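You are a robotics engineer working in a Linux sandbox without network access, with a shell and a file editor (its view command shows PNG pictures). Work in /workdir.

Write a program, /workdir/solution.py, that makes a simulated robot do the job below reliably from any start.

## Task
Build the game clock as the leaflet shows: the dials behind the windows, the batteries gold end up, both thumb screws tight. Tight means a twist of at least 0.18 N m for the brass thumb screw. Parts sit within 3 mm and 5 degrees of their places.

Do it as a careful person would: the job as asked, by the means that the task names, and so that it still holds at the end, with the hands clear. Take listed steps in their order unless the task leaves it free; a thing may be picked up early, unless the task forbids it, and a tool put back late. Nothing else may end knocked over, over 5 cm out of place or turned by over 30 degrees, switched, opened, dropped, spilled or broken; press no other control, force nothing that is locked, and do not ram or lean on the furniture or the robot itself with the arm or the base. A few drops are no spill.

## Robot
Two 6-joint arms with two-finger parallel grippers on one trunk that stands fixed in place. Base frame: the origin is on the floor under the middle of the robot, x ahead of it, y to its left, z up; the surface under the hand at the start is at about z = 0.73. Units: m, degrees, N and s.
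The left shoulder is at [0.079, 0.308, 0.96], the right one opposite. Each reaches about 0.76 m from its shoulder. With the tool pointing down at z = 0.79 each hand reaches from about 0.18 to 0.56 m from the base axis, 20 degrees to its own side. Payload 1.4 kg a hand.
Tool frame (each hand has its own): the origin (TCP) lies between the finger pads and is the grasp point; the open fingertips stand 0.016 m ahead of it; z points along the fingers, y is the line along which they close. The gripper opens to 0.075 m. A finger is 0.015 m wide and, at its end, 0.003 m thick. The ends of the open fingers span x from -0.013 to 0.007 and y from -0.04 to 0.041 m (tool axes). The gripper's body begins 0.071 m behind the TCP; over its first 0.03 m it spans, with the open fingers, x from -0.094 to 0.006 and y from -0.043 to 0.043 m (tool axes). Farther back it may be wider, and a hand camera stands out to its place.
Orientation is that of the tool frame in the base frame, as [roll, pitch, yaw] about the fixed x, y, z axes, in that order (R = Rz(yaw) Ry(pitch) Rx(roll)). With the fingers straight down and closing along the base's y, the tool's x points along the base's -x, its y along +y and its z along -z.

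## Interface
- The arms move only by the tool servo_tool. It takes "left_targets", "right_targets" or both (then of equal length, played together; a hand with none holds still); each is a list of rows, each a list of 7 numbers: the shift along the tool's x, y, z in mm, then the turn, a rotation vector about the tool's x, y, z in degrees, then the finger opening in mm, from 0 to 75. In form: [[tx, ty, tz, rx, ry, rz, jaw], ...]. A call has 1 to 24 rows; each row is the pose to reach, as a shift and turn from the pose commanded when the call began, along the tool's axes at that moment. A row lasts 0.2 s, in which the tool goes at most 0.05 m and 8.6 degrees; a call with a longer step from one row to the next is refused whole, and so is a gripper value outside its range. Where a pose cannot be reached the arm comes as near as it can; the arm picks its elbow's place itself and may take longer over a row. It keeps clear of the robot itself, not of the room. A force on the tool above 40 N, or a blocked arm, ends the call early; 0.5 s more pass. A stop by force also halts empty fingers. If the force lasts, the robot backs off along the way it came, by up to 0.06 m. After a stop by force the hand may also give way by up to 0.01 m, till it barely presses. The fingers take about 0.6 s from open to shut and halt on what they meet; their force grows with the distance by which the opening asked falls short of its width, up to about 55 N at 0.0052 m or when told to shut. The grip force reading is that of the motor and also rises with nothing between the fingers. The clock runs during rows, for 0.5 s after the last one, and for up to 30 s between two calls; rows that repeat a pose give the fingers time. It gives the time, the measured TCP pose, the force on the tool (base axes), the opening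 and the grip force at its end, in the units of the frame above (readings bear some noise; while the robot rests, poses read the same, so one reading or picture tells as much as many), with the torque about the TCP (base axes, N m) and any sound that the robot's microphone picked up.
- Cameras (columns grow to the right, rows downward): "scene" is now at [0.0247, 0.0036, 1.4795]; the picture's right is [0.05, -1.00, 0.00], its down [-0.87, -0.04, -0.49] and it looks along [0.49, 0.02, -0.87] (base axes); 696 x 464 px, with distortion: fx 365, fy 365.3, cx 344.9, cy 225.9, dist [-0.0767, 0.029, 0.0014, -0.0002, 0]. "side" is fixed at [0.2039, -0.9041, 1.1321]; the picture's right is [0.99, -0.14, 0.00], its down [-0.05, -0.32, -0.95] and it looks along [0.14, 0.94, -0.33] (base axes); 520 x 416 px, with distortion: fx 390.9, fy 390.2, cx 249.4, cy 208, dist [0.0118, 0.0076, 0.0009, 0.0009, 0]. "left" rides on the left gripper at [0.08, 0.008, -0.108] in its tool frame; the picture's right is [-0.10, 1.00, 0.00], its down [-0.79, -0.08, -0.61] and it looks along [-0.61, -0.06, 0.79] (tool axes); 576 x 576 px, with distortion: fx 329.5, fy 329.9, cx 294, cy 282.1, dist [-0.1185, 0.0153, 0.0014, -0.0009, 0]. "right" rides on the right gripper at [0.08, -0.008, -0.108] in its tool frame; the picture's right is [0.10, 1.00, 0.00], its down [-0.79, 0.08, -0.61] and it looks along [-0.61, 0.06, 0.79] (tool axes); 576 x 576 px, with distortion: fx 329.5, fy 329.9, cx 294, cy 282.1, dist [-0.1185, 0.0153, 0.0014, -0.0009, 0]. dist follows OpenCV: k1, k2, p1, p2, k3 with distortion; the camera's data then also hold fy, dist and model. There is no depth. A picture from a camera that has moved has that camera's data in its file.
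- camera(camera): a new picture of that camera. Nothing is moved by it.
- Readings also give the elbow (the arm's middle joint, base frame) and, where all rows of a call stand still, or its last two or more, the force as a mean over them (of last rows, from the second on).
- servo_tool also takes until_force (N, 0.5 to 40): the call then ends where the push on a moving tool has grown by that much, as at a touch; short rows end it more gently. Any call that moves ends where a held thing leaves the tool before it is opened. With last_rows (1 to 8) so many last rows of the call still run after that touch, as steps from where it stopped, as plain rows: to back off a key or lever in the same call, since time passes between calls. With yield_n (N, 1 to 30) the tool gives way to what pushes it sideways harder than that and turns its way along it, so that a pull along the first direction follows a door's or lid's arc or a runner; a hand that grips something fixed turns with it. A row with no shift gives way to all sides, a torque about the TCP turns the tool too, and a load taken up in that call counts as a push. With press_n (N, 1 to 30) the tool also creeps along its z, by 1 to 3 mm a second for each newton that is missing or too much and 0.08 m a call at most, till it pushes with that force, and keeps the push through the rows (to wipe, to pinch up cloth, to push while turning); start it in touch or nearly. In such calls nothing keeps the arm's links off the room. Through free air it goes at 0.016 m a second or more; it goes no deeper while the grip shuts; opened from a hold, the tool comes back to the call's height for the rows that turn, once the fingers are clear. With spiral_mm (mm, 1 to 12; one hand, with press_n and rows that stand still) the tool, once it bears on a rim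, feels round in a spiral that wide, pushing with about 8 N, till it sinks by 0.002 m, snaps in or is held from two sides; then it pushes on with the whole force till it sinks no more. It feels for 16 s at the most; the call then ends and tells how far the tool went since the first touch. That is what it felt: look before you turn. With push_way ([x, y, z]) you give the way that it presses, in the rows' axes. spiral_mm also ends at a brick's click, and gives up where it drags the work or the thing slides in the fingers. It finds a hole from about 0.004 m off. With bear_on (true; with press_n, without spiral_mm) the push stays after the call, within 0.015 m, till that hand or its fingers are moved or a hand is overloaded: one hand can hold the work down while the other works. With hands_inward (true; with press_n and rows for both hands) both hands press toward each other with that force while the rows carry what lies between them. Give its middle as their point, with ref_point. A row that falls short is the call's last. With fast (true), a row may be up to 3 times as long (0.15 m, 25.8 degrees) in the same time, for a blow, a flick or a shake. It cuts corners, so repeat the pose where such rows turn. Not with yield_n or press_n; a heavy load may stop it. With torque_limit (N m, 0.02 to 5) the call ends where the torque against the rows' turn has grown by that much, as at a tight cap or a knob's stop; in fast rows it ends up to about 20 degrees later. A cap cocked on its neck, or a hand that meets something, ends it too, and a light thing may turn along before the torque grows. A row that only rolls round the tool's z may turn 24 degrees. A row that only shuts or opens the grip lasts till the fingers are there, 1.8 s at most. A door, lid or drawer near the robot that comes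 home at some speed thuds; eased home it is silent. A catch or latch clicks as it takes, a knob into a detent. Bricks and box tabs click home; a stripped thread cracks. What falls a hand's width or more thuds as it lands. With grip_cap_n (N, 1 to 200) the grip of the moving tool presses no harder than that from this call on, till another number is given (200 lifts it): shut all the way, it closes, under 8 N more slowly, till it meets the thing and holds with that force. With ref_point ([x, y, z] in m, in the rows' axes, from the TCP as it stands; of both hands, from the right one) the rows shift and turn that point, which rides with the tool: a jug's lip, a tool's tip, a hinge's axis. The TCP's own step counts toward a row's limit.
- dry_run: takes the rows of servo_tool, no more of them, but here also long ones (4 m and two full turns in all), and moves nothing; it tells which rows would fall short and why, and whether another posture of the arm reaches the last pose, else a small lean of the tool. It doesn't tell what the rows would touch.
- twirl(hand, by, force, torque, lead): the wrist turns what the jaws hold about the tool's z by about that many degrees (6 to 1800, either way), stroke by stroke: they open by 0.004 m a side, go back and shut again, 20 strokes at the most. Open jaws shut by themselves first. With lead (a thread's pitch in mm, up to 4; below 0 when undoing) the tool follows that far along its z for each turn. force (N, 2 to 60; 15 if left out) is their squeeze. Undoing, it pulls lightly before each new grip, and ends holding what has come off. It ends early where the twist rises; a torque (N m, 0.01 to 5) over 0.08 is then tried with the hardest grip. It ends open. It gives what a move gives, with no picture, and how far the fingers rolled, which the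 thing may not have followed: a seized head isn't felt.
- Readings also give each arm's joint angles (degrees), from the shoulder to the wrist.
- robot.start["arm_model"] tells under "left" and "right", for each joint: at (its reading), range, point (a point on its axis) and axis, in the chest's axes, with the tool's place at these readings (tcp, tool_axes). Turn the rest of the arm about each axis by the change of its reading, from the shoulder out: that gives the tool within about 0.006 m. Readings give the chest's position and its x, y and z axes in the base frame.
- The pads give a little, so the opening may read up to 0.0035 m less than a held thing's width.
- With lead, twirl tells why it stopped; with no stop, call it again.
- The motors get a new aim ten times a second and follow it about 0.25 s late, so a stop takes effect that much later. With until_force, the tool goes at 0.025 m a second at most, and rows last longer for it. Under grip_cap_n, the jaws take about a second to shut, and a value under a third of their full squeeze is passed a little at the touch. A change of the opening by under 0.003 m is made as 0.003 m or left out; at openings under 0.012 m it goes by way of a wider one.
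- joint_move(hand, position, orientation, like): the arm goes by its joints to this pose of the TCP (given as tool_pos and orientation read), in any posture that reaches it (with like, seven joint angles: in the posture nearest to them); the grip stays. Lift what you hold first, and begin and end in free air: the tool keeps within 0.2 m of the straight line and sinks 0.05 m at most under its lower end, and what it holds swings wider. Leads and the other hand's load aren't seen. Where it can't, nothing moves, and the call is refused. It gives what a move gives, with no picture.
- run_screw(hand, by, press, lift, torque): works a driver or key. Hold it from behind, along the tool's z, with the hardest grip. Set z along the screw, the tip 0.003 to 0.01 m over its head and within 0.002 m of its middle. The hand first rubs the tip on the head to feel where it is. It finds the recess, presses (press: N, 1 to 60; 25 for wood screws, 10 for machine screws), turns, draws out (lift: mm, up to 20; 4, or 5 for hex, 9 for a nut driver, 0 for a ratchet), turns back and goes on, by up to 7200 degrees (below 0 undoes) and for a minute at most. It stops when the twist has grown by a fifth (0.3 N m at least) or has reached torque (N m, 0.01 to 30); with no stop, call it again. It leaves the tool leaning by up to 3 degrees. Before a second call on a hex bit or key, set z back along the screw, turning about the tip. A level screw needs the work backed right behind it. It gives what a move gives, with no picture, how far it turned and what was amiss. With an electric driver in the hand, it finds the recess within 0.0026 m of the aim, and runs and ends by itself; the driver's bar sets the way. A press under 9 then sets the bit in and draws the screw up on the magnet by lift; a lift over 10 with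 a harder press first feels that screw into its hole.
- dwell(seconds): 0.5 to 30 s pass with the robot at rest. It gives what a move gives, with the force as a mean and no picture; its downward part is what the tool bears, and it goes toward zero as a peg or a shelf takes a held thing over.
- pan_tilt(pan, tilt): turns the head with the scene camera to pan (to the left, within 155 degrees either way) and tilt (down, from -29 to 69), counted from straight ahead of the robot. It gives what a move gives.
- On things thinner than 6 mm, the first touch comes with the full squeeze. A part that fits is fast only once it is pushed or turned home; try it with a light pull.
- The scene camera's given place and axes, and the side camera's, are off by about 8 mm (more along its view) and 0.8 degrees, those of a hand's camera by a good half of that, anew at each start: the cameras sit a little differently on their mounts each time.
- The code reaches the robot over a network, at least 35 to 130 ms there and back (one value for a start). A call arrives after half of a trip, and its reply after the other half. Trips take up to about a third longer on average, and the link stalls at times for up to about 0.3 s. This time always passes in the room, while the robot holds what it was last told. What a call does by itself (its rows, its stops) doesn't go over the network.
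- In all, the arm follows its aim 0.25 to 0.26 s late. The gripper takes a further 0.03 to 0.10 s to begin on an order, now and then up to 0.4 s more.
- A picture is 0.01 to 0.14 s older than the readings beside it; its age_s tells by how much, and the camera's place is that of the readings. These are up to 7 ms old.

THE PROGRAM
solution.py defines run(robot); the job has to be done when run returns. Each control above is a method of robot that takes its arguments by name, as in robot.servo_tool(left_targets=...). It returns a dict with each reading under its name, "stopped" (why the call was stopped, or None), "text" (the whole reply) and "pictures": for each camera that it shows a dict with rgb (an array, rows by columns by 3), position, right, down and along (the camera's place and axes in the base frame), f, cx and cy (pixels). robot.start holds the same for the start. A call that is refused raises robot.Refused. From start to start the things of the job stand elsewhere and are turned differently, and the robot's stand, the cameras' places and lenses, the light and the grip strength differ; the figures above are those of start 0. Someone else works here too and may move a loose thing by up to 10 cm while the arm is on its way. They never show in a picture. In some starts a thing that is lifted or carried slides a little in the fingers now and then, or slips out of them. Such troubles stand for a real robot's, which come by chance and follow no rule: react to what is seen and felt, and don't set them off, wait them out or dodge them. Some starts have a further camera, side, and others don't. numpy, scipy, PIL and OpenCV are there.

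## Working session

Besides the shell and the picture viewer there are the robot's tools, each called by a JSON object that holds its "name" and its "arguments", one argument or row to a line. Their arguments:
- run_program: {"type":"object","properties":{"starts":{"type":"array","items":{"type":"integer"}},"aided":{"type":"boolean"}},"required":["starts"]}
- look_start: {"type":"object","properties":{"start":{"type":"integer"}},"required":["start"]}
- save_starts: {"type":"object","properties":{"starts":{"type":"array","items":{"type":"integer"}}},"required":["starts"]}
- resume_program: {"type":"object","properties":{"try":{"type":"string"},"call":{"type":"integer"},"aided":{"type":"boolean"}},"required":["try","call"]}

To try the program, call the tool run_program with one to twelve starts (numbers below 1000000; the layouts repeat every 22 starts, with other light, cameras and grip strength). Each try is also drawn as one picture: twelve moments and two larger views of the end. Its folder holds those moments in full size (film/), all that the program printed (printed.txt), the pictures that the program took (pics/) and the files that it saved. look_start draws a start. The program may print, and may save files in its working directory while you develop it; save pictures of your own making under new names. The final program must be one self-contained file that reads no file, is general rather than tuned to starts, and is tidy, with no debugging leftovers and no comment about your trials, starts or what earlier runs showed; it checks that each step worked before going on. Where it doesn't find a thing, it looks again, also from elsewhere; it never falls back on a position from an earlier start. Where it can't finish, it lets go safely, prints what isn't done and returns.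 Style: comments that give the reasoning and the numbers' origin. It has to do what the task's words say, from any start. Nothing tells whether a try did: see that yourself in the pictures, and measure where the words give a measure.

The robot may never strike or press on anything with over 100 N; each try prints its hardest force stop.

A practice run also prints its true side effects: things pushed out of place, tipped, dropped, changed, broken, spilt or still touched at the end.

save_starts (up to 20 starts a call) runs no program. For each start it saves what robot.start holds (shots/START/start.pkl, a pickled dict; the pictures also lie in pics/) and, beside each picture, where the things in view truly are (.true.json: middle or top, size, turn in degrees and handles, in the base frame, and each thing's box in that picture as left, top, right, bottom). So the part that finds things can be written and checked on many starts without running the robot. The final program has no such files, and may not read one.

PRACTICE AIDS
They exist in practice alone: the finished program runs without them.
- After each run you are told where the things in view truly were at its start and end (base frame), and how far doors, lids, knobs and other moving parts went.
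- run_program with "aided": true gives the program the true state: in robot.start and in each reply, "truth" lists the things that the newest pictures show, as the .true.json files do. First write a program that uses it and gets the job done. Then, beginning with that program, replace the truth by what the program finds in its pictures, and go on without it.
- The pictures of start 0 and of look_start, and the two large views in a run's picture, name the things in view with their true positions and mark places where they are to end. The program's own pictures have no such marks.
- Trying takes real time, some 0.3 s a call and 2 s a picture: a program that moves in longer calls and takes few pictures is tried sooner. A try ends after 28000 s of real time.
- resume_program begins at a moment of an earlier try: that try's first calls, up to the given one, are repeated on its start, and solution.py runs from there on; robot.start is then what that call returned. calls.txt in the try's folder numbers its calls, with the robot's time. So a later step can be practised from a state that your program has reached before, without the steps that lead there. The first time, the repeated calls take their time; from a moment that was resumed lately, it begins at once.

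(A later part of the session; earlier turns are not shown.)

```bash
cd /workdir; cat src/70_grips.py src/75_planning.py
```

```text
# ------------------------------------------------------------------------ grips and seats

# Where each kind may be pinched: a point on it (mm), the line of closing, the width there (mm)
# and what speaks against that place. The later ones serve when a part has fallen over.
ROUGH = 5  # such a pinch is only good for fetching a part from a tight corner or from far out
PINCHES = {
    "case": [((0, 0, 86), X, 12, 0)] + [((0, y, z), Y, 6, z - 96) for y in (-33, 33) for z in (97, 99.5)],
    "pane": [((x, 0, 79), Y, 3, abs(x) / 100) for x in (-74, -40, 0, 40, 74)],
    "movement": [((0, 10, 70.5), X, 13.8, 0), ((0, 10, 70.5), Y, 9.8, 0.3), ((0, 0, 54), Y, 29.6, 1),
                 ((-22, 0, 54), Y, 29.6, 1), ((22, 0, 54), Y, 29.6, 1), ((0, 0, 32), X, 64, 2)],
    "battery": [((0, 0, 44), Y, 13.6, 0), ((0, 0, 25), Y, 13.6, 1)],
    "rocker": [((x, 0, z), line, width, abs(x) / 60) for x in (-36, -18, 18, 36)
               for z, line, width in ((5, Y, 12.2), (4, Z, 8))],
    "top": [((0, 0, 19), Y, 13, 0), ((0, 0, 19), X, 34, 0.3)] + both(lambda s: [((s * 43, 0, 20.5), X, 16.2, ROUGH)]),
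    "black plunger": [((0, 0, 34), Y, 23.8, 0), ((0, -10, 32.7), Z, 11.5, ROUGH)],
    "white plunger": [((0, 0, 34), Y, 23.8, 0), ((0, -10, 32.7), Z, 11.5, ROUGH)],
    "screw": [((0, 0, 26), Y, 23.6, 0), ((0, -12, 26), Z, 10, ROUGH)],
}
PAD = 12 * MM  # the point of the tool's z, 4 mm behind the fingertips, that goes to a pinch
# How the fingers may lean at a pinch; 55 degrees is as far as the camera stays off the table.
TILTS = np.r_[np.arange(-18, 18) * 10, -55, 55] * DEG
WIDE, NARROW = 16 * MM, 7 * MM  # how much wider than the part the fingers come and leave


class Grips:
    """All grips of a kind: the tool's pose on the part, the width, and a cost; and the pose and
    the opening with which the tool comes to it.

    The pane often stands too far out for fingers that are square to it. Fingers that come
    askew turn it, with its light holder, as they shut; 30 degrees would be out of place.
    """

    def __init__(self, kind):
        rows = []
        skews = np.array([0, -11, 11, -22, 22] if kind == "pane" else [0]) * DEG
        for point, line, width, cost in PINCHES[kind]:
            point, width = np.array(point) * MM, width * MM
            # A round part looks the same from the other side, so one side will do for it.
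            for y in (line,) if kind in ROUND and line is Y else (line, -line):
                z = -Z if line is not Z else Y
                for tilt, back, skew in grid(TILTS, np.array([0, 2.5]) * MM, skews):
                    T = pose(np.c_[np.cross(y, z), y, z] @ about(Y, tilt)) @ pose(p=-(PAD + back) * Z)
                    rows.append((shifted(T, point), width, cost + back / (5 * MM) + abs(skew) / (7 * DEG),
                                 pose(about(Z, skew), point) @ T, width + WIDE + 0.04 * abs(skew)))
        tool, width, cost, approach, opening = map(np.array, zip(*rows))
        free = np.min([nearest(apply(T, hand_points(w)), HAND_RADII, [(SHAPES[kind], np.eye(4))], 2 * MM)
                       for T, w in ((tool, width + NARROW), (approach, opening))], 0) > MM
        if kind in ROUND:
            # The camera, which sits about here in the tool, should see how it leans in the fingers.
            cost += 1.5 * (angle_between(tool[:, :3, :3] @ (0.08, 0, -0.12), Z) < END_ON)
        self.tool, self.width, self.cost, self.approach, self.opening = (
            a[free] for a in (tool, width, cost, approach, opening))


def workable(tools):
    """Grips that can come and go straight up: closing about level, fingers not level."""
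    return (np.abs(tools[..., 2, 1]) < 0.48) & (tools[..., 2, 2] < -0.3)


class Seat:
    """A part's place in the case, and heights of its foot on the way there (mm): inside, where
    it can only slide on down; mouth, where it meets the tight opening; over, clear of all."""

    def __init__(self, kind, x, y, z, inside, mouth, over):
        self.kind, self.local, self.thing = kind, pose(p=np.array([x, y, z]) * MM), None
        self.inside, self.mouth, self.over = ((height - z) * MM for height in (inside, mouth, over))
        self.poses = alike(kind, self.local)
        self.drop = self.cost = None
        self.failures = []  # the moves to it that went wrong
        self.twist = 0.0  # of a screw, as measured (N m)

    def misfit(self, case, thing):
        """How far a thing is from this seat: shift and turn in the case's axes."""
        return gap(self.local, like(self.kind, inv(case.pose()) @ thing.pose(), self.local))

    def holds(self, case, thing):
        """Whether a thing is seen to sit here. Pictures are good to about 3 mm, and a thing that
        is held up stands too high or leans. Little shows of one that sits deep."""
        off = self.misfit(case, thing) / max(self.mouth / 0.025, 1)
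        return thing.belief > 0 and norm(off[:2]) < 5 * MM and off[2] < 4 * MM and norm(off[3:]) < 5 * DEG

    def fill(self, world, thing):
        """Takes a thing as sitting here, until a picture shows it otherwise."""
        world.reset(thing, world.case.pose() @ self.local, spread((0.5, 0.5, 1), 0.7), world.case)
        thing.play, thing.belief, self.thing = world.doubt(thing, spread((3, 3, 5), 5)), 2, thing

    def prepare(self, grips, scene):
        """How far above the seat each grip has to let go, so that the fingers clear the scene."""
        tools = self.poses[:, None] @ grips.tool
        widths = np.broadcast_to(grips.width + NARROW, tools.shape[:2])
        self.drop = np.full(tools.shape[:2], np.inf)
        left = workable(tools) & (np.abs(tools[..., 2, 1]) < 0.01) & (grips.cost < ROUGH)
        for drop in np.linspace(0, self.inside, int(self.inside / (3 * MM)) + 2):
            points = apply(shifted(tools[left], drop * Z), hand_points(widths[left]))
            free = nearest(points, HAND_RADII, scene, 3 * MM) > 2 * MM
            self.drop[left] = np.where(free, drop, np.inf)
            left[left] = ~free
        self.cost = self.drop / 0.03 + (angle_between(tools[..., :3, 2], -Z) / (45 * DEG)) ** 2


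def seats(grips):
    """The leaflet's steps 2 to 6. Seen from the windows, -x is on the left."""
    steps = [Seat("pane", 0, -28, 12, 50, 104, 112),
             *both(lambda s: [Seat("movement", s * 43, -10, 16, 40, 74, 112)]),
             Seat("rocker", 0, 0, 92, 97.5, 102, 112),
             *both(lambda s: [Seat("battery", s * 43, 19.3, 46, 67, 74, 112)]),
             Seat("top", 0, 0, 98, 101, 104, 116),
             Seat("black plunger", -43, 0, 100, 108, 118.7, 134),
             Seat("white plunger", 43, 0, 100, 108, 118.7, 134),
             *both(lambda s: [Seat("screw", s * 95, 0, 101.5, 105, 110.4, 122)])]
    for i, seat in enumerate(steps):
        seat.prepare(grips[seat.kind], [(SHAPES["case"], np.eye(4))] + [(SHAPES[s.kind], s.local) for s in steps[:i]])
    return steps
# ------------------------------------------------------------------------------- planning
# Costs are sums of small numbers, 1 for a mild drawback; what can't be done costs infinity.

RISE = 0.04  # how far the hand comes straight down on a part, and lifts it
STROKE_GAP = 10 * MM  # how much wider than a screw's head the fingers go back round it
FETCH = 14  # seconds from choosing a grip until the fingers shut, as a rule
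STOPOVER = 4  # the cost of putting a part down to grip it anew
# The upright hand round the head of a screw that stands in the case, every 15 degrees of roll.
TWIRLS = pose(about(Z, np.arange(24) * 15 * DEG) @ FLANGE[:3, :3], 0.137 * Z)
# The hand with its fingertips at the origin: leaning every way by up to 40 degrees, at every roll.
SHOVES = np.array([pose(about(Z, way) @ about(Y, lean) @ about(Z, roll) @ FLANGE[:3, :3]) @ pose(p=-16 * MM * Z)
                   for way, lean, roll in grid(range(0, 360, 45), (0, 12, 26, 40), range(0, 360, 30)) * DEG])


def cheapest(costs):
    return np.unravel_index(np.argmin(costs), costs.shape)


class Move:
    """One carrying of a thing: the hand, its grip, and the thing's poses as they suit that grip.

    end: the number of the goal that it goes to, or None for a stopover.
    """

    def __init__(self, hand, grips, grip, start, goal, end):
        self.hand, self.grip, self.start, self.goal, self.end = hand, grip, start, goal, end
        self.tool, self.width = grips.tool[grip], grips.width[grip]
        self.approach, self.opening = grips.approach[grip], grips.opening[grip]


class Planner:
    """Chooses hands, grips and places. Its tables of costs run over (pose, hand, grip)."""

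    def __init__(self, world, hands):
        self.world, self.hands = world, hands
        self.grips = {kind: Grips(kind) for kind in PINCHES}
        self.seats = seats(self.grips)

    def strain(self, tools, low=0, high=RISE):
        """The cost of each hand's posture (last axis) on the straight way up from tool poses."""
        ends = np.array([shifted(tools, np.multiply.outer(rise, Z)) for rise in (low, high)])
        costs = []
        for hand in self.hands:
            q = solve(hand.arm.base @ nudge(hand.arm.errors[4]), ends) - hand.arm.errors[0]
            spare = room(q).min(0)
            cost = np.interp(spare / DEG, (4, 9, 14, 20), (2, 0.5, 0.15, 0))
            cost += np.clip(np.abs(q[0, ..., 4]) / (40 * DEG) - 1, 0, 2)
            costs.append(np.where(spare > 4 * DEG, cost, np.inf))
        # The wrist has to stay off the slab that the arms stand on.
        wrist = apply(ends[0], inv(FLANGE)[:3, 3])
        slab = np.where((wrist[..., 0] < 0.21) & (wrist[..., 2] < 0.96), np.inf, 0)
        return np.stack(costs, -1) + slab[..., None]

    def stances(self, tools, width, scene, low=0, high=RISE, cost=0, usable=workable):
        """The costs of tools (pose, grip) that are open so wide, among the things of a scene."""
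        low, width, cost = (np.broadcast_to(a, tools.shape[:2]) for a in (low, width, cost))
        cost = cost + 3 * np.abs(tools[..., 2, 1])
        costs = np.full((*tools.shape[:2], 2), np.inf)
        some = usable(tools) & np.isfinite(cost)
        costs[some] = cost[some, None] + self.strain(tools[some], low[some], high)
        for hand, table in zip(self.hands, np.moveaxis(costs, -1, 0)):
            for share in (0, 0.5, 1):
                some = np.isfinite(table)
                if some.any():
                    rise = low[some] + share * (high - low[some])
                    q = hand.arm.angles(shifted(tools[some], np.outer(rise, Z)))
                    clear = hand.clearance(q, width[some], scene=scene, cap=0.012, alone=True)
                    table[some] += np.where(clear > 3 * MM, 0.7 * (1 - clear / 0.012) ** 2, np.inf)
        return np.swapaxes(costs, 1, 2)

    def picks(self, thing, T, ghosts=(), gone=()):
        """The poses that are like T, and the costs of the grips on a thing that lies so.

        ghosts: (shape, pose) of what will be there by then. gone: things that will not.
        """
        world, grips, poses = self.world, self.grips[thing.kind], alike(thing.kind, T)
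        tools = poses[:, None] @ grips.approach
        # A grip that has failed twice is given up, if the thing can be shoved instead.
        tried = sum(norm((tools - failure) * (1, 1, 1, 10)).sum(-1) < 0.8 for failure in thing.failures)
        cost = np.where((tried > 1) & (thing.kind not in ("case", "pane")), np.inf, 3.0 * tried)
        inside = [(t.shape, T @ t.local) for t in world.children(thing)]
        costs = self.stances(tools, grips.opening, world.obstacles(thing, *gone) + inside + list(ghosts), cost=cost)
        if thing.kind == "pane" and thing.parent:
            # The holder needs room to turn with the pane.
            v, g = np.nonzero(np.isfinite(costs).any(1) & (grips.opening > grips.width + WIDE + MM))
            turned = tools[v, g] @ inv(poses[v] @ grips.tool[g]) @ thing.parent.pose()
            points = self.outline("pane holder", turned)
            scene = world.obstacles(thing.parent, *gone) + list(ghosts)
            tight = nearest(points, np.zeros(points.shape[1]), scene, 0.01) < 3 * MM
            costs[v[tight], :, g[tight]] += 20
        return poses, costs

    def holding(self, thing):
        """The same for a thing that is in a hand: only the grip that it has is possible."""
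        grips = self.grips[thing.kind]
        off = gap(inv(thing.local), grips.tool)
        costs = np.full((1, 2, len(off)), np.inf)
        costs[0, self.world.arms.index(thing.parent),
              np.argmin(norm(off[:, :3]) + 0.05 * norm(off[:, 3:]) + 1e-4 * grips.cost)] = 0
        return thing.pose()[None], costs

    def puts(self, thing, seat, T):
        """The same for a seat, with the case at pose T."""
        grips, poses = self.grips[seat.kind], T @ seat.poses
        scene = self.world.obstacles(self.world.case, thing)
        costs = self.stances(poses[:, None] @ grips.tool, grips.width + NARROW, scene,
                             seat.drop, seat.over, seat.cost)
        for move in seat.failures:
            costs[:, self.hands.index(move.hand), move.grip] += 0.7
            costs[move.end, self.hands.index(move.hand)] += 0.7
        return poses, costs

    def places(self, yaws):
        """Poses on a 2 cm grid on the table, where it is known and within reach."""
        ground, every = self.world.ground, np.s_[::2, ::2]
        fine = (ground.inside > 0.02) & (ground.apart > 0) & (ground.reach < 0.56) & (ground.reach > 0.18)
        spots = pose(p=ground.points.reshape(*ground.SIZE, 3)[every][fine[every]])
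        return (spots[:, None] @ pose(about(Z, np.arange(yaws) * 2 * np.pi / yaws))).reshape(-1, 4, 4)

    def outline(self, kind, poses):
        """Points about 10 mm apart along the edges of the box round a kind, and along its floor."""
        shape = SHAPES[kind]
        ticks = [np.linspace(a, b, int((b - a) / 0.012) + 2) for a, b in zip(shape.low, shape.high)]
        edges = [grid(*[t if j == k else t[[0, -1]] for j, t in enumerate(ticks)]) for k in range(3)]
        return apply(poses, np.vstack(edges + [grid(ticks[0], shape.middle[1:2], shape.low[2:])]))

    def elbow_room(self, kind, poses, scene, cap):
        """How far a kind at these poses stays from other things, the unknown and the table's edge."""
        ground, points = self.world.ground, self.outline(kind, poses)
        known = np.minimum(ground.at(ground.inside, points) + 0.01, ground.at(ground.apart, points) + 0.02)
        return np.minimum(known.min(1), nearest(points, np.zeros(points.shape[1]), scene, cap))

    def stopovers(self, thing, scene):
        """Poses on the table in which a thing could be left: the poses, rough costs of the
        grips there, and a fee for each."""
        kind, grips, found = thing.kind, self.grips[thing.kind], []
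        for n, rest in enumerate(RESTING[kind]):
            upright = kind in ROUND and abs(rest[2, 2]) > 0.99
            places = self.world.rng.permutation(self.places(1 if upright else 12))[:1500]
            free = self.elbow_room(kind, places @ rest, scene, 0.05)
            order = np.argsort(-free, kind="stable")[:120 if n else 400]
            order = order[free[order] > 0.015]
            tools = alike(kind, rest)[:, None] @ grips.tool
            some = workable(tools)
            widths = np.broadcast_to(grips.opening, some.shape)[some]
            some[some] = (apply(tools[some], hand_points(widths))[..., 2] - HAND_RADII).min(1) > 0
            costs = np.full((len(grips.tool), len(order), 2), np.inf)
            np.minimum.at(costs, np.nonzero(some)[1], self.strain(places[order] @ tools[some][:, None]))
            found.append((places[order] @ rest, np.moveaxis(costs, 0, -1),
                          STOPOVER + (n > 0) + 30 * (0.05 - free[order])))
        return map(np.concatenate, zip(*found))

    def plan(self, thing, goals, puts, ghosts=(), aside=False):
        """The cost of bringing a thing to one of the goals, and the next Move on that way.

        aside: that move has to be to a stopover, clear of the ghosts (things still to come).
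        """
        grips = self.grips[thing.kind]
        starts, picks = self.holding(thing) if thing.root() else self.picks(thing, thing.ahead(FETCH))
        take, onward = picks.min(0) + grips.cost, puts.min(0)

        def move(goals, puts, final):
            end, h, g = cheapest(take + puts)
            return Move(self.hands[h], grips, g, starts[picks[:, h, g].argmin()], goals[end], end if final else None)

        best = np.inf if aside else (take + onward).min(), move(goals, puts, True)
        # The pane could not be taken up again from the table.
        if best[0] < STOPOVER + 2 or thing.kind == "pane" and not aside:
            return best
        poses, rough, fees = self.stopovers(thing, self.world.obstacles(thing) + list(ghosts))
        if not len(poses):
            return best
        # What the rest of the way costs with each grip, and from each stopover.
        for _ in range(3):
            rest = fees + (rough + grips.cost + onward).min((1, 2))
            onward = np.minimum(onward, (rough + rest[:, None, None]).min(0))
        total = (take + rough).min((1, 2)) + rest
        for i in np.argsort(total)[:12]:
            if total[i] < best[0] - 0.5:
                stops, there = self.picks(thing, poses[i], ghosts)
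                cost = (take + there).min() + fees[i] + (there + grips.cost + onward).min()
                if cost < best[0]:
                    best = cost, move(stops, there, False)
        return best

    def topple(self, thing):
        """The like for a rocker on its side, which no grip can lay flat. It is let go leaning
        50 degrees, and falls by itself from 33 degrees on."""
        grips, scene = self.grips["rocker"], self.world.obstacles(thing)
        starts, picks = self.holding(thing) if thing.root() else self.picks(thing, thing.pose())
        take = picks.min(0) + grips.cost
        places = self.world.rng.permutation(self.places(12))[:1500]
        places = places[np.argsort(-self.elbow_room("rocker", places, scene, 0.06), kind="stable")[:60]]
        goals = np.concatenate([alike("rocker", T @ shifted(resting("rocker", (40, 0)), 4 * MM * Z)) for T in places])
        costs = take + self.stances(goals[:, None] @ grips.tool, grips.width + NARROW, scene, 3 * MM,
                                    cost=take.min(0), usable=lambda tools: tools[..., 2, 2] < -0.5)
        end, h, g = cheapest(costs)
        return costs.min(), Move(self.hands[h], grips, g, starts[picks[:, h, g].argmin()], goals[end], None)

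    def stuck(self, thing, gone=()):
        """Whether a part lies so that no grip can get at it. The pane can't be helped then."""
        return not (thing.root() or thing.kind == "pane" or
                    np.isfinite(self.picks(thing, thing.pose(), gone=gone)[1]).any())

    def shove(self, thing, gone=()):
        """How shut fingertips best push a stuck part out into the open, by 3, 6 or 9 cm: the
        hand and the tool's first and last pose. None if there is no way."""
        T, middle, scene = thing.pose(), thing.middle(), self.world.obstacles(thing)
        body, best = apply(T, thing.shape.body), (np.inf, None)
        for way in about(Z, np.arange(24) * 15 * DEG) @ X:
            # The tips come down 12 mm behind the part, to 4.5 mm above what it lies on.
            tip = np.r_[middle[:2], body[:, 2].min() + 4.5 * MM] + way * ((body - middle) @ way).min()
            tools = shifted(SHOVES, (tip + np.outer(np.arange(-12, 90, 10) * MM, way))[:, None])
            costs = self.stances(tools[:1], 0, self.world.obstacles(), cost=2 + 2 * SHOVES[:, 2, 2])[0]
            path = shifted(T, np.outer(np.arange(10) * 0.01, way))
            free = self.elbow_room(thing.kind, path, scene, 0.03)
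            for n in (3, 6, 9):
                if costs.min() > best[0] or np.isinf(costs.min()) or free[:n + 1].min() < min(free[0], 5 * MM) - 2 * MM:
                    break
                there = self.stances(tools[n - 1:n + 2], 0, scene, cost=np.where(np.isinf(costs.min(0)), np.inf, 0))
                costs = np.maximum(costs, there.max(0))
                take = (self.picks(thing, path[n], gone=gone)[1] + self.grips[thing.kind].cost).min()
                # If that does not free it, another shove may; but not from farther out.
                far = self.world.ground.at(self.world.ground.reach, path[n, :3, 3]) > 0.5
                total = costs.min() + (take if far else min(take, 10)) + 100 * (0.03 - free[n]) + 0.1 * n
                if total < best[0]:
                    h, g = cheapest(costs)
                    best = total, (self.hands[h], tools[0, g], tools[n + 1, g])
        return best[1]

    def twirls(self, sites, seat):
        """The cost of turning a screw with the case at these sites, as (site, roll, hand); the
        wrist needs 30 degrees to either side of that roll."""
        costs = self.strain(sites[:, None] @ pose(p=seat.local[:3, 3] * (1, 1, 0)) @ TWIRLS, -0.01, 0.03)
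        return np.max([np.roll(costs, k, 1) for k in range(-2, 3)], 0)

    def stroke(self, screw):
        """The best way to turn a screw that stands in the case: the hand, its grip, and the
        screw's poses (in the case) from the beginning of a stroke to its end."""
        grips, case = self.grips["screw"], self.world.case
        poses = pose(about(Z, -np.arange(24) * 15 * DEG), screw.local[:3, 3])
        costs = self.stances(case.pose() @ poses[:, None] @ grips.tool, grips.width + STROKE_GAP,
                             self.world.obstacles(screw), -3 * MM, 0.025, 3 * grips.cost)
        costs += (angle_between(grips.tool[:, :3, 2], -Z) / (20 * DEG)) ** 2
        # From 30 to 150 degrees a stroke; short strokes take long.
        lengths = range(3, 12)
        runs = np.array([np.mean([np.roll(costs, -k, 0) for k in range(n)], 0) + 10 / (n - 1) for n in lengths])
        n, first, h, g = cheapest(runs)
        if not np.isfinite(runs.min()):
            raise Trouble("no hand can get at a screw to turn it", case)
        return self.hands[h], grips.tool[g], np.roll(poses, -first, 0)[:lengths[n]]

    def site(self, case, todo, loose):
        """Where the case is best put for the seats still to do, of which the first must be
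        possible there. Returns that pose and the loose parts in the way; None if it stays."""
        world, ground = self.world, self.world.ground
        sites = np.concatenate([case.pose()[None], self.places(24)])
        cost = sum(np.minimum(self.twirls(sites, seat).min((1, 2)), 12) for seat in self.seats[-2:])
        order = np.r_[0, 1 + np.argsort(cost[1:] + world.rng.uniform(0, 6, len(sites) - 1))[:4000]]
        sites, cost = sites[order], cost[order]
        fixed = world.obstacles(case, *[t for t in loose if t.kind != "pane"])
        fee = np.where(self.elbow_room("case", sites, fixed, 0.02) > 0.012, 2.0, np.inf)
        points = self.outline("case", sites)
        cost += 20 * np.maximum(0.1 - ground.at(ground.free, points).min(1), 0)
        # A part close beside the case is hard to get at, and one closer still has to go first.
        apart = np.array([nearest(points, np.zeros(points.shape[1]), [(t.shape, t.pose())], 0.15) for t in loose])
        fee += np.where(apart < 0.02, STOPOVER + 1, np.maximum(1.5 - 25 * apart, 0)).sum(0)
        fee[0] = 0
        order = np.r_[0, 1 + np.argsort((cost + fee)[1:] + world.rng.uniform(0, 4, len(sites) - 1))[:250]]
        sites, cost, apart = sites[order], (cost + fee)[order], apart[:, order]

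        order = [seat.kind for seat in todo]

        def take(thing, ghosts=(), gone=()):
            return (self.picks(thing, thing.pose(), ghosts, gone)[1].min(0) + self.grips[thing.kind].cost).T

        def in_turn(thing, ghosts=()):
            """The costs of a part's grips once the parts before it are gone."""
            before = [t for t in loose if t.kind in order[:order.index(thing.kind)]]
            return take(thing, ghosts, [case] + before)

        def way(there, takes, detour, g=slice(None)):
            return np.minimum((there + takes[g]).min((-1, -2)), there.min((-1, -2)) + takes.min() + detour)

        def effort(takes, sites=slice(None)):
            total = 0
            for n, (seat, g, there) in enumerate(works):
                ways = [way(there[sites], takes[t], np.inf if t.kind == "pane" else STOPOVER + 3, g)
                        for t in takes if t.kind == seat.kind]
                # What can't be done here takes another move of the case, but not once that is shut.
                total += np.minimum(np.mean(ways or [0], 0), 1000 if not n else 14 if seat in self.seats[:7] else 40)
            return total

        works = []
        for seat in todo:
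            some = np.arange(len(seat.poses)) % (1 + (seat.kind in ROUND)) == 0
            v, g = np.nonzero(np.isfinite(seat.cost) & some[:, None])
            tools = sites[:, None] @ seat.poses[v] @ self.grips[seat.kind].tool[g]
            works.append((seat, g, self.strain(tools, seat.drop[v, g], seat.over) + seat.cost[v, g, None]))
        takes = {thing: in_turn(thing) for thing in loose if thing.kind in order}
        cost[1:] += way(self.strain(sites[1:, None] @ self.grips["case"].tool), take(case), STOPOVER + 3)
        # The best few are checked with the case standing there, in the way of the fingers.
        best, hopes = (np.inf, 0, []), cost + effort(takes)
        for i in np.argsort(hopes)[:10]:
            if hopes[i] >= best[0]:
                break
            near = {t: d[i] for t, d in zip(loose, apart) if d[i] < 0.15 and t in takes}
            # The case may come to stand 8 mm nearer to a part than planned.
            ghosts = {t: shifted(sites[i], 8 * MM * bool(i) * unit((t.middle() - sites[i, :3, 3]) * (1, 1, 0)))
                      for t in near}
            barred = {t: in_turn(t, [(case.shape, ghosts[t])]) for t in near}
            blockers = [t for t in near if i and (near[t] < 0.02 or barred[t].min() > take(t).min() + STOPOVER + 1)]
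            total = cost[i] + effort(takes | {t: barred[t] for t in near if t not in blockers}, i)
            total += sum(take(t).min() + (STOPOVER + 1) * (near[t] >= 0.02) for t in blockers)
            if total < best[0]:
                best = total, i, blockers
        self.dev = best[0], hopes.min(), hopes[0]  # DEV
        return (sites[best[1]], best[2]) if best[1] else None
```

```bash
cd /workdir; cat src/80_handling.py
```

```text
# ------------------------------------------------------------------------------- handling

# Weights in N, from how far the arm sags under them.
WEIGHTS = {"case": 7.0, "top": 1.0, "movement": 0.6, "pane": 0.5}
SWUNG = 12 * DEG  # a part that leans so much over its seat has swung round in the fingers


class Carry:
    """Carries out one Move: takes the thing up, and sets it down or into its seat."""

    def __init__(self, world, move, thing):
        self.world, self.move, self.thing, self.hand, self.arm = world, move, thing, move.hand, move.hand.arm

    def pads(self):
        return self.arm.tool() @ pose(p=PAD * Z)

    def shown(self, thing):
        return thing in self.world.things and thing.seen == self.world.pictures

    def grip(self, rise=0.0, lead=3.0):
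        """The tool's pose at the thing, or above it; ahead of a rolling one by a move's time."""
        return shifted(like(self.thing.kind, self.thing.ahead(lead), self.move.start) @ self.move.approach, rise * Z)

    def approach(self):
        """Comes down on the thing in stages. Each picture shows whether it is still there, and
        the nearer ones where it is to a fraction of a millimetre."""
        hand, thing = self.hand, self.thing
        hand.grip(self.move.opening)
        planned, sightings = self.grip(), []
        for stage in range(3):
            if stage == 0:
                high = hand.raised(self.arm.angles(self.grip(RISE)), 0.07)
                if hand.clearance(high[None])[0] < 0.01:
                    continue
                hand.travel(high)
            elif stage == 1:
                hand.travel(self.arm.angles(self.grip(RISE)))
            else:
                hand.glide(self.grip(0.012))
            belief, blocked = thing.belief, stage == 2 and self.arm.tool()[2, 3] > self.grip(0.018)[2, 3]
            if room(self.arm.q) < 8 * DEG:
                # An arm that is almost stretched may stand 6 mm from where it is read.
                thing.play = self.world.doubt(thing, spread(4, 0.5))
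            hand.look()
            if blocked:
                raise Trouble(f"something is in the way above the {thing.kind}", thing)
            # The pane hardly shows edge on, but its holder does.
            sightings.append(stage > 0 and (self.shown(thing) or self.shown(thing.parent)))
            change = gap(planned, self.grip())
            say("  look", stage, self.shown(thing), thing.hidden, change, *[thing.speed] * bool(thing.speed.any()))  # DEV
            if thing not in self.world.things or thing.belief < belief:
                raise Trouble(f"the {thing.kind} is not where it was", thing)
            if norm(change[:3]) > 8 * MM + 2 * FETCH * norm(thing.speed) or norm(change[3:]) > 8 * DEG:
                raise Trouble(f"the {thing.kind} lies otherwise than it seemed")
        if not any(sightings) and thing not in self.world.excused:
            raise Trouble(f"the {thing.kind} can't be made out from above it", thing)

    def pick(self):
        world, hand, thing, move = self.world, self.hand, self.thing, self.move
        self.approach()
        # The joints stick, so the hand lands a millimetre or two off; by much more if it meets
        # something. Across the fingers there is the most room for that.
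        bias = np.zeros(6)
        for tolerance in (1.8 * MM, 2.2 * MM, 2.6 * MM, 3.2 * MM):
            hand.glide(self.grip() @ nudge(bias), 3 * MM, free=False)
            miss = gap(self.grip(lead=0.6), self.arm.tool())
            say("  miss", miss)  # DEV
            if norm(miss[:3] * (1, 0.6, 1)) < tolerance + 0.5 * norm(thing.speed):
                break
            hand.glide(self.grip(0.012))
            bias[:3] -= 0.6 * np.clip(miss[:3], -3 * MM, 3 * MM)
        else:
            raise Trouble(f"the hand does not get down to the {thing.kind}", thing)
        hand.grip(0)
        say("  width %.1f of %.1f, %.0f N" % (self.arm.width / MM, move.width / MM, hand.reply[self.arm.name + "_grip_force"]))  # DEV
        # The pads give by up to 3.5 mm.
        if not max(move.width - 4 * MM, move.width / 3) < self.arm.width < move.width + 2.5 * MM:
            hand.grip(move.opening)
            world.unsettle(thing, spread((3, 3, 0.1), (0.1, 0.1, 5)))
            raise Trouble(f"the fingers did not close on the {thing.kind} as they should", thing)
        # The pads centre the thing and turn it flat to them; along them it stays as it was.
        pads, ideal = self.pads(), self.arm.tool() @ inv(move.tool)
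        stood = like(thing.kind, thing.pose(), move.start)
        off = gap(pads, stood @ move.approach @ inv(move.tool) @ inv(ideal) @ pads) * (1, 0, 1, 0, 1, 0)
        held = pads @ nudge(off) @ inv(pads) @ ideal
        if thing.kind == "pane":
            world.sought.discard("pane")
            world.reset(thing.parent, held @ inv(stood) @ thing.parent.pose(), spread((3, 3, 0.2), (0.2, 0.2, 3)))
        world.reset(thing, held, spread((1, 0.3, 1), (0.7, 1.5, 0.7)), self.arm, pads)
        thing.play = world.doubt(thing, spread((3, 0.1, 3), (0.3, 7, 0.3)), pads)
        hand.span, hand.balks, thing.belief = self.arm.width, 0, 4
        self.weigh(sum(WEIGHTS.get(t.kind, 0.2) for t in [thing] + world.children(thing)))
        hand.glide(shifted(self.arm.tool(), RISE * Z), 4 * MM)
        self.check_hold()

    def weigh(self, load):
        """The links bend unseen under a load, by about 0.4 degrees under the case."""
        self.world.moved(self.arm, abs(load - self.hand.load) * 8 * DEG)
        self.hand.load = load

    def check_hold(self):
        """Looks at the thing in the fingers, where it may have slid. Tells whether it showed."""
        if self.hand.lost_hold():
            raise Trouble(f"the {self.thing.kind} slipped out of the fingers")
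        self.world.unsettle(self.thing, spread((0.4, 0.03, 0.4), (0.05, 0.5, 0.05)), self.pads())
        before = self.thing.local  # DEV
        self.hand.look()
        say("  hold", self.shown(self.thing), self.thing.hidden, "case", self.shown(self.world.case), gap(before, self.thing.local))  # DEV
        return self.shown(self.thing)

    def aim(self, T):
        """The tool's pose that brings the thing to pose T."""
        return T @ inv(like(self.thing.kind, self.thing.local, inv(self.move.tool)))

    def let_go(self, parent, rise):
        hand = self.hand
        self.weigh(0)
        self.world.attach(self.thing, parent)
        hand.grip(self.move.width + NARROW)
        # A finger that lies under the thing has to be drawn out lengthwise.
        tool = self.arm.tool()
        away = shifted(tool, rise * (Z if workable(tool) else -tool[:3, 2]))
        try:
            hand.glide(away, 4 * MM, free=False)
        except Stopped:
            # The robot also stops where a finger that still brushed the thing comes off it.
            hand.glide(away, 4 * MM, free=False)

    def put(self):
        """Sets the thing down on the table, and opens only when the table bears it."""
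        world, hand, thing, goal = self.world, self.hand, self.thing, self.move.goal
        hand.travel(self.arm.angles(self.aim(shifted(goal, RISE * Z))))
        self.check_hold()
        others = world.obstacles()
        if nearest(apply(goal, thing.shape.body)[None], np.zeros(len(thing.shape.body)), others, 0.01)[0] < 2 * MM:
            raise Trouble(f"the place for the {thing.kind} is no longer free")
        hand.glide(self.aim(shifted(goal, 0.01 * Z)))
        hand.glide(self.aim(shifted(goal, -3 * MM * Z)), 2 * MM, free=False)
        if hand.load > 1:
            self.weigh(0)
            hand.glide(self.aim(shifted(goal, -3 * MM * Z)), free=False)
        say("  down", gap(self.aim(goal), self.arm.tool()))  # DEV
        if thing.pose()[2, 3] > goal[2, 3] + 7 * MM:
            raise Trouble(f"something is under the {thing.kind}")
        self.let_go(None, RISE)
        world.reset(thing, goal, spread((3, 3, 0.2), (0.3, 0.3, 4)))
        thing.failures.clear()
        if not workable(self.arm.tool()) or thing.belief < 3 and thing is not world.case:
            world.forget(thing)
        hand.look()
        say("  put", self.shown(thing), gap(goal, thing.pose()))  # DEV

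    def insert(self, seat):
        """Puts the thing into its seat, and lets go once it is in."""
        world, hand, thing, case = self.world, self.hand, self.thing, self.world.case
        local, drop = seat.poses[self.move.end], seat.drop[self.move.end, self.move.grip]

        def aim(height, aside=np.zeros(3)):
            return self.aim(case.pose() @ shifted(local @ pose(about(Z, aside[2])), (*aside[:2], height)))

        found, planned = case.seen >= world.pictures - 1, aim(0)
        for stage in range(2):
            if stage:
                hand.glide(aim(seat.mouth + 5 * MM))
            else:
                hand.travel(self.arm.angles(aim(seat.over + 8 * MM * (seat.kind != "pane"))))
            belief = case.belief
            self.check_hold()
            found = self.shown(case) or not stage and self.peek(aim(seat.over + 0.015)) or found
            # A poor fit in plain view is a warning; if it comes back, it is the light's doing.
            misfits = not self.shown(case) and not case.hidden
            if case.belief < belief or stage and (misfits or not found) and case not in world.excused:
                raise Trouble("the case is not where it was", case)
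            change = gap(planned, aim(0))
            if norm(change[:3]) > 15 * MM or norm(change[3:]) > 8 * DEG:
                raise Trouble(f"the case has moved, or the {thing.kind} in the fingers")
            if not stage and norm(seat.misfit(case, thing)[:2]) > 3 * MM:
                hand.travel(self.arm.angles(aim(seat.over)))
        if thing.belief < 3:
            hand.balks += 1
            raise Trouble(f"the {thing.kind} does not look right in the fingers")
        if not (self.peck(seat, aim, drop) and self.check_depth(seat)):
            height = seat.misfit(case, thing)[2]
            hand.glide(shifted(self.arm.tool(), max(seat.over - height, 0.01) * Z), free=False)
            raise Trouble(f"the {thing.kind} does not go in", case)
        self.let_go(case, seat.over - drop)
        seat.fill(world, thing)

    def check_depth(self, seat):
        """The hand also gets down if the thing slides or swings in it, or goes down beside the case."""
        self.check_hold()
        off = seat.misfit(self.world.case, self.thing)
        say("  depth", off)  # DEV
        return norm(off[:2]) < 5.5 * MM and off[2] < seat.inside + 2 * MM and norm(off[3:]) < SWUNG

    def peek(self, hover):
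        """Looks past a thing that hides the case, from one side or the other. Tells if it showed."""
        case = self.world.case
        asides = self.arm.angles(shifted(hover, np.outer((0.07, -0.07, 0.11, -0.11), case.pose()[:3, 1])))
        for q in asides[room(asides) > 6 * DEG][:3]:
            if self.hand.route(self.arm.q, q, self.hand.burden()):
                self.hand.travel(q)
                self.check_hold()
                if self.shown(case):
                    return True
        return False

    def peck(self, seat, aim, drop):
        """Works the thing down to the height at which it may be let go. Tells if it got there.

        Each stroke aims 8 mm past where the thing was held up, which presses with about 3 N.
        If it does not get on, it is lifted and tried again: where it landed tells how to aim
        better, and after a few tries the aim wanders outward, in case the pictures misled.
        """
        hand, level, stalls, bias = self.hand, seat.mouth, 0, np.zeros(3)
        way, reach = [], 8 * MM
        for count in range(40):
            wander = max(stalls - 3, 0) ** 0.5 * np.array(
                [0.5 * MM * np.cos(2.4 * stalls), 0.5 * MM * np.sin(2.4 * stalls), 0.15 * DEG * np.sin(stalls)])
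            start = aim(level + 4 * MM, wander + bias) if stalls else self.arm.tool()
            way.append(hand.straight(start, aim(max(level - reach, drop - 3 * MM), wander + bias), 2.5 * MM))
            hand.follow(np.vstack(way), free=False)
            now = seat.misfit(self.world.case, self.thing)
            say("  peck", count, "mouth %.1f drop %.1f" % (seat.mouth / MM, drop / MM), now)  # DEV
            if hand.lost_hold():
                break
            if now[2] < drop + 1.5 * MM or stalls >= 2 and now[2] < seat.inside:
                return True
            if now[2] < level - 3.5 * MM:
                # It has gone in, so this is where the opening is.
                way, reach, level, stalls = [], 16 * MM, now[2], 0
                bias[:2] += wander[:2]
                continue
            bias[:2] -= 0.4 * np.clip(now[:2] - wander[:2], -3 * MM, 3 * MM)
            self.world.unsettle(self.world.case, spread((0.3, 0.3, 0), (0, 0, 0.15)))
            if stalls % 4 == 1 or stalls and now[2] < level - 1.5 * MM:
                self.check_hold()
                now = seat.misfit(self.world.case, self.thing)
                if norm(now[3:]) > SWUNG:
                    break
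            way, reach, level, stalls = [], 8 * MM, now[2], stalls + 1
            way.append(hand.straight(self.arm.tool(), shifted(self.arm.tool(), 5 * MM * Z)))
        return False


class Twirl:
    """Runs a thumb screw down with the fingers, stroke by stroke, and tightens it."""
    PITCH, TRAVEL = 1.0 * MM, 6.3 * MM  # from where it stands on its thread, to the top's face
    NEEDED, SCATTER = 0.18, 0.04  # N m: the task's twist, and how far a reading may be off

    def __init__(self, world, seat, hand, tool, poses):
        self.world, self.seat, self.screw, self.hand, self.arm = world, seat, seat.thing, hand, hand.arm
        # 2 mm deeper than a pinch, so that the pads cover the whole rim.
        self.tool, self.first, self.span = shifted(tool, -2 * MM * Z), poses[0, :3, :3], (len(poses) - 1) * 15 * DEG
        self.opening = 23.6 * MM + STROKE_GAP
        self.hold = np.eye(4)  # where the fingers took hold, against where they should have
        self.idle = [0.07]  # torques read while the screw ran freely: mostly the wrist's own friction

    def aim(self, angle, rise=0.0):
        """The tool's pose so far into a stroke. The screw turns clockwise, seen from above."""
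        foot = (*self.seat.local[:2, 3], self.screw.local[2, 3] + rise)
        return self.world.case.pose() @ pose(about(Z, -np.asarray(angle)) @ self.first, foot) @ self.tool

    def roll(self, start, end, **options):
        """Rolls about the screw: shut, as the fingers took hold, and 1 mm down; open, as is best."""
        angles = np.linspace(start, end, int(abs(end - start) / (7.2 * DEG)) + 2)[1:]
        tools = self.aim(angles) if self.hand.jaw else self.aim(angles, -MM) @ self.hold
        self.hand.follow(self.arm.angles(tools), free=len(angles) > 3, **options)
        return self.hand.reply[self.arm.name + "_ft_torque"][2]

    def look(self):
        """The wrist has to circle the screw, which may drag the case along by some millimetres."""
        world, case = self.world, self.world.case
        before, belief = case.pose(), case.belief
        world.unsettle(case, spread((1.5, 1.5, 0), (0, 0, 0.8)))
        world.unsettle(self.screw, spread((0, 0, 0.3), 0))
        self.hand.look()
        say("  screw", self.screw.seen == world.pictures, case.seen == world.pictures, self.seat.misfit(case, self.screw), gap(before, case.pose())[[0, 1, 5]].round(4) * 1000, gap(self.aim(0), self.arm.tool()))  # DEV
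        if case.belief < belief or norm(gap(before, case.pose())[:3]) > 0.015:
            raise Trouble("the case is not where it was", case)

    def take_hold(self):
        if norm(gap(self.aim(0), self.arm.tool())[:3]) > 3 * MM:
            self.hand.glide(self.aim(0), 3 * MM, free=False)
        self.hand.grip(0)
        if self.arm.width < 19 * MM:
            raise Trouble("the fingers missed a screw's head", self.screw)
        self.hold, self.screw.belief = inv(self.aim(0)) @ self.arm.tool(), 4

    def firm_up(self):
        """Turns on in steps of 3 degrees. Returns the twist that was surely reached, and the turn.

        From about 0.2 N m on the case would turn with the screw, so the hand bears down with 6 N.
        """
        twists, sure, self.hand.load = [0] * 4, 0, -6
        try:
            for angle in np.arange(3 * DEG, min(self.span, 30 * DEG), 3 * DEG):
                twists.append(self.roll(angle - 3 * DEG, angle) - np.median(self.idle))
                sure = max(sure, min(twists[-2:]) - self.SCATTER, np.mean(twists[-5:]) - self.SCATTER / 2)
                if sure > self.NEEDED + 0.03:
                    break
        finally:
            self.hand.load = 0
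        say("  twists " + " ".join("%.2f" % t for t in twists[4:]), "idle %.2f" % np.median(self.idle), gap(self.aim(angle), self.arm.tool()))  # DEV
        self.roll(angle, angle)
        self.world.unsettle(self.world.case, spread(0, (0, 0, angle / DEG / 5)), self.screw.pose())
        return sure, angle

    def run(self):
        """Tells whether the screw met any resistance."""
        hand, seat, screw = self.hand, self.seat, self.screw
        hand.grip(self.opening)
        hand.travel(self.arm.angles(self.aim(0, 0.025)))
        self.look()
        hand.glide(self.aim(0, 0.012))
        self.look()
        lowest, turned, firm = seat.local[2, 3] - self.TRAVEL, 0, 0
        # Half as many turns again as it takes.
        while turned < 1.5 * 2 * np.pi * self.TRAVEL / self.PITCH and firm < 4:
            self.take_hold()
            if firm:
                twist, angle = self.firm_up()
                seat.twist = max(seat.twist, twist)
                firm = 4 if twist > self.NEEDED else firm + 1 if twist > 0.07 else 0
            else:
                try:
                    torque, angle = self.roll(0, self.span, torque_limit=0.2), self.span
                    firm = int(torque > np.median(self.idle) + 0.12)
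                    self.idle += [torque] * (not firm)
                except Stopped:
                    firm, angle = 1, norm(gap(self.aim(0), self.arm.tool())[3:])
            screw.local[2, 3] = max(screw.local[2, 3] - self.PITCH * angle / (2 * np.pi), lowest)
            hand.grip(self.opening)
            turned += angle
            if firm < 4:
                self.roll(angle, 0)
                self.look()
        say("  turned %.0f" % (turned / DEG))  # DEV
        hand.glide(shifted(self.arm.tool(), 0.025 * Z), 4 * MM, free=False)
        self.look()
        if 0.07 < seat.twist < self.NEEDED:
            raise Trouble("a screw does not get tight", screw)
        return seat.twist > 0.07
```

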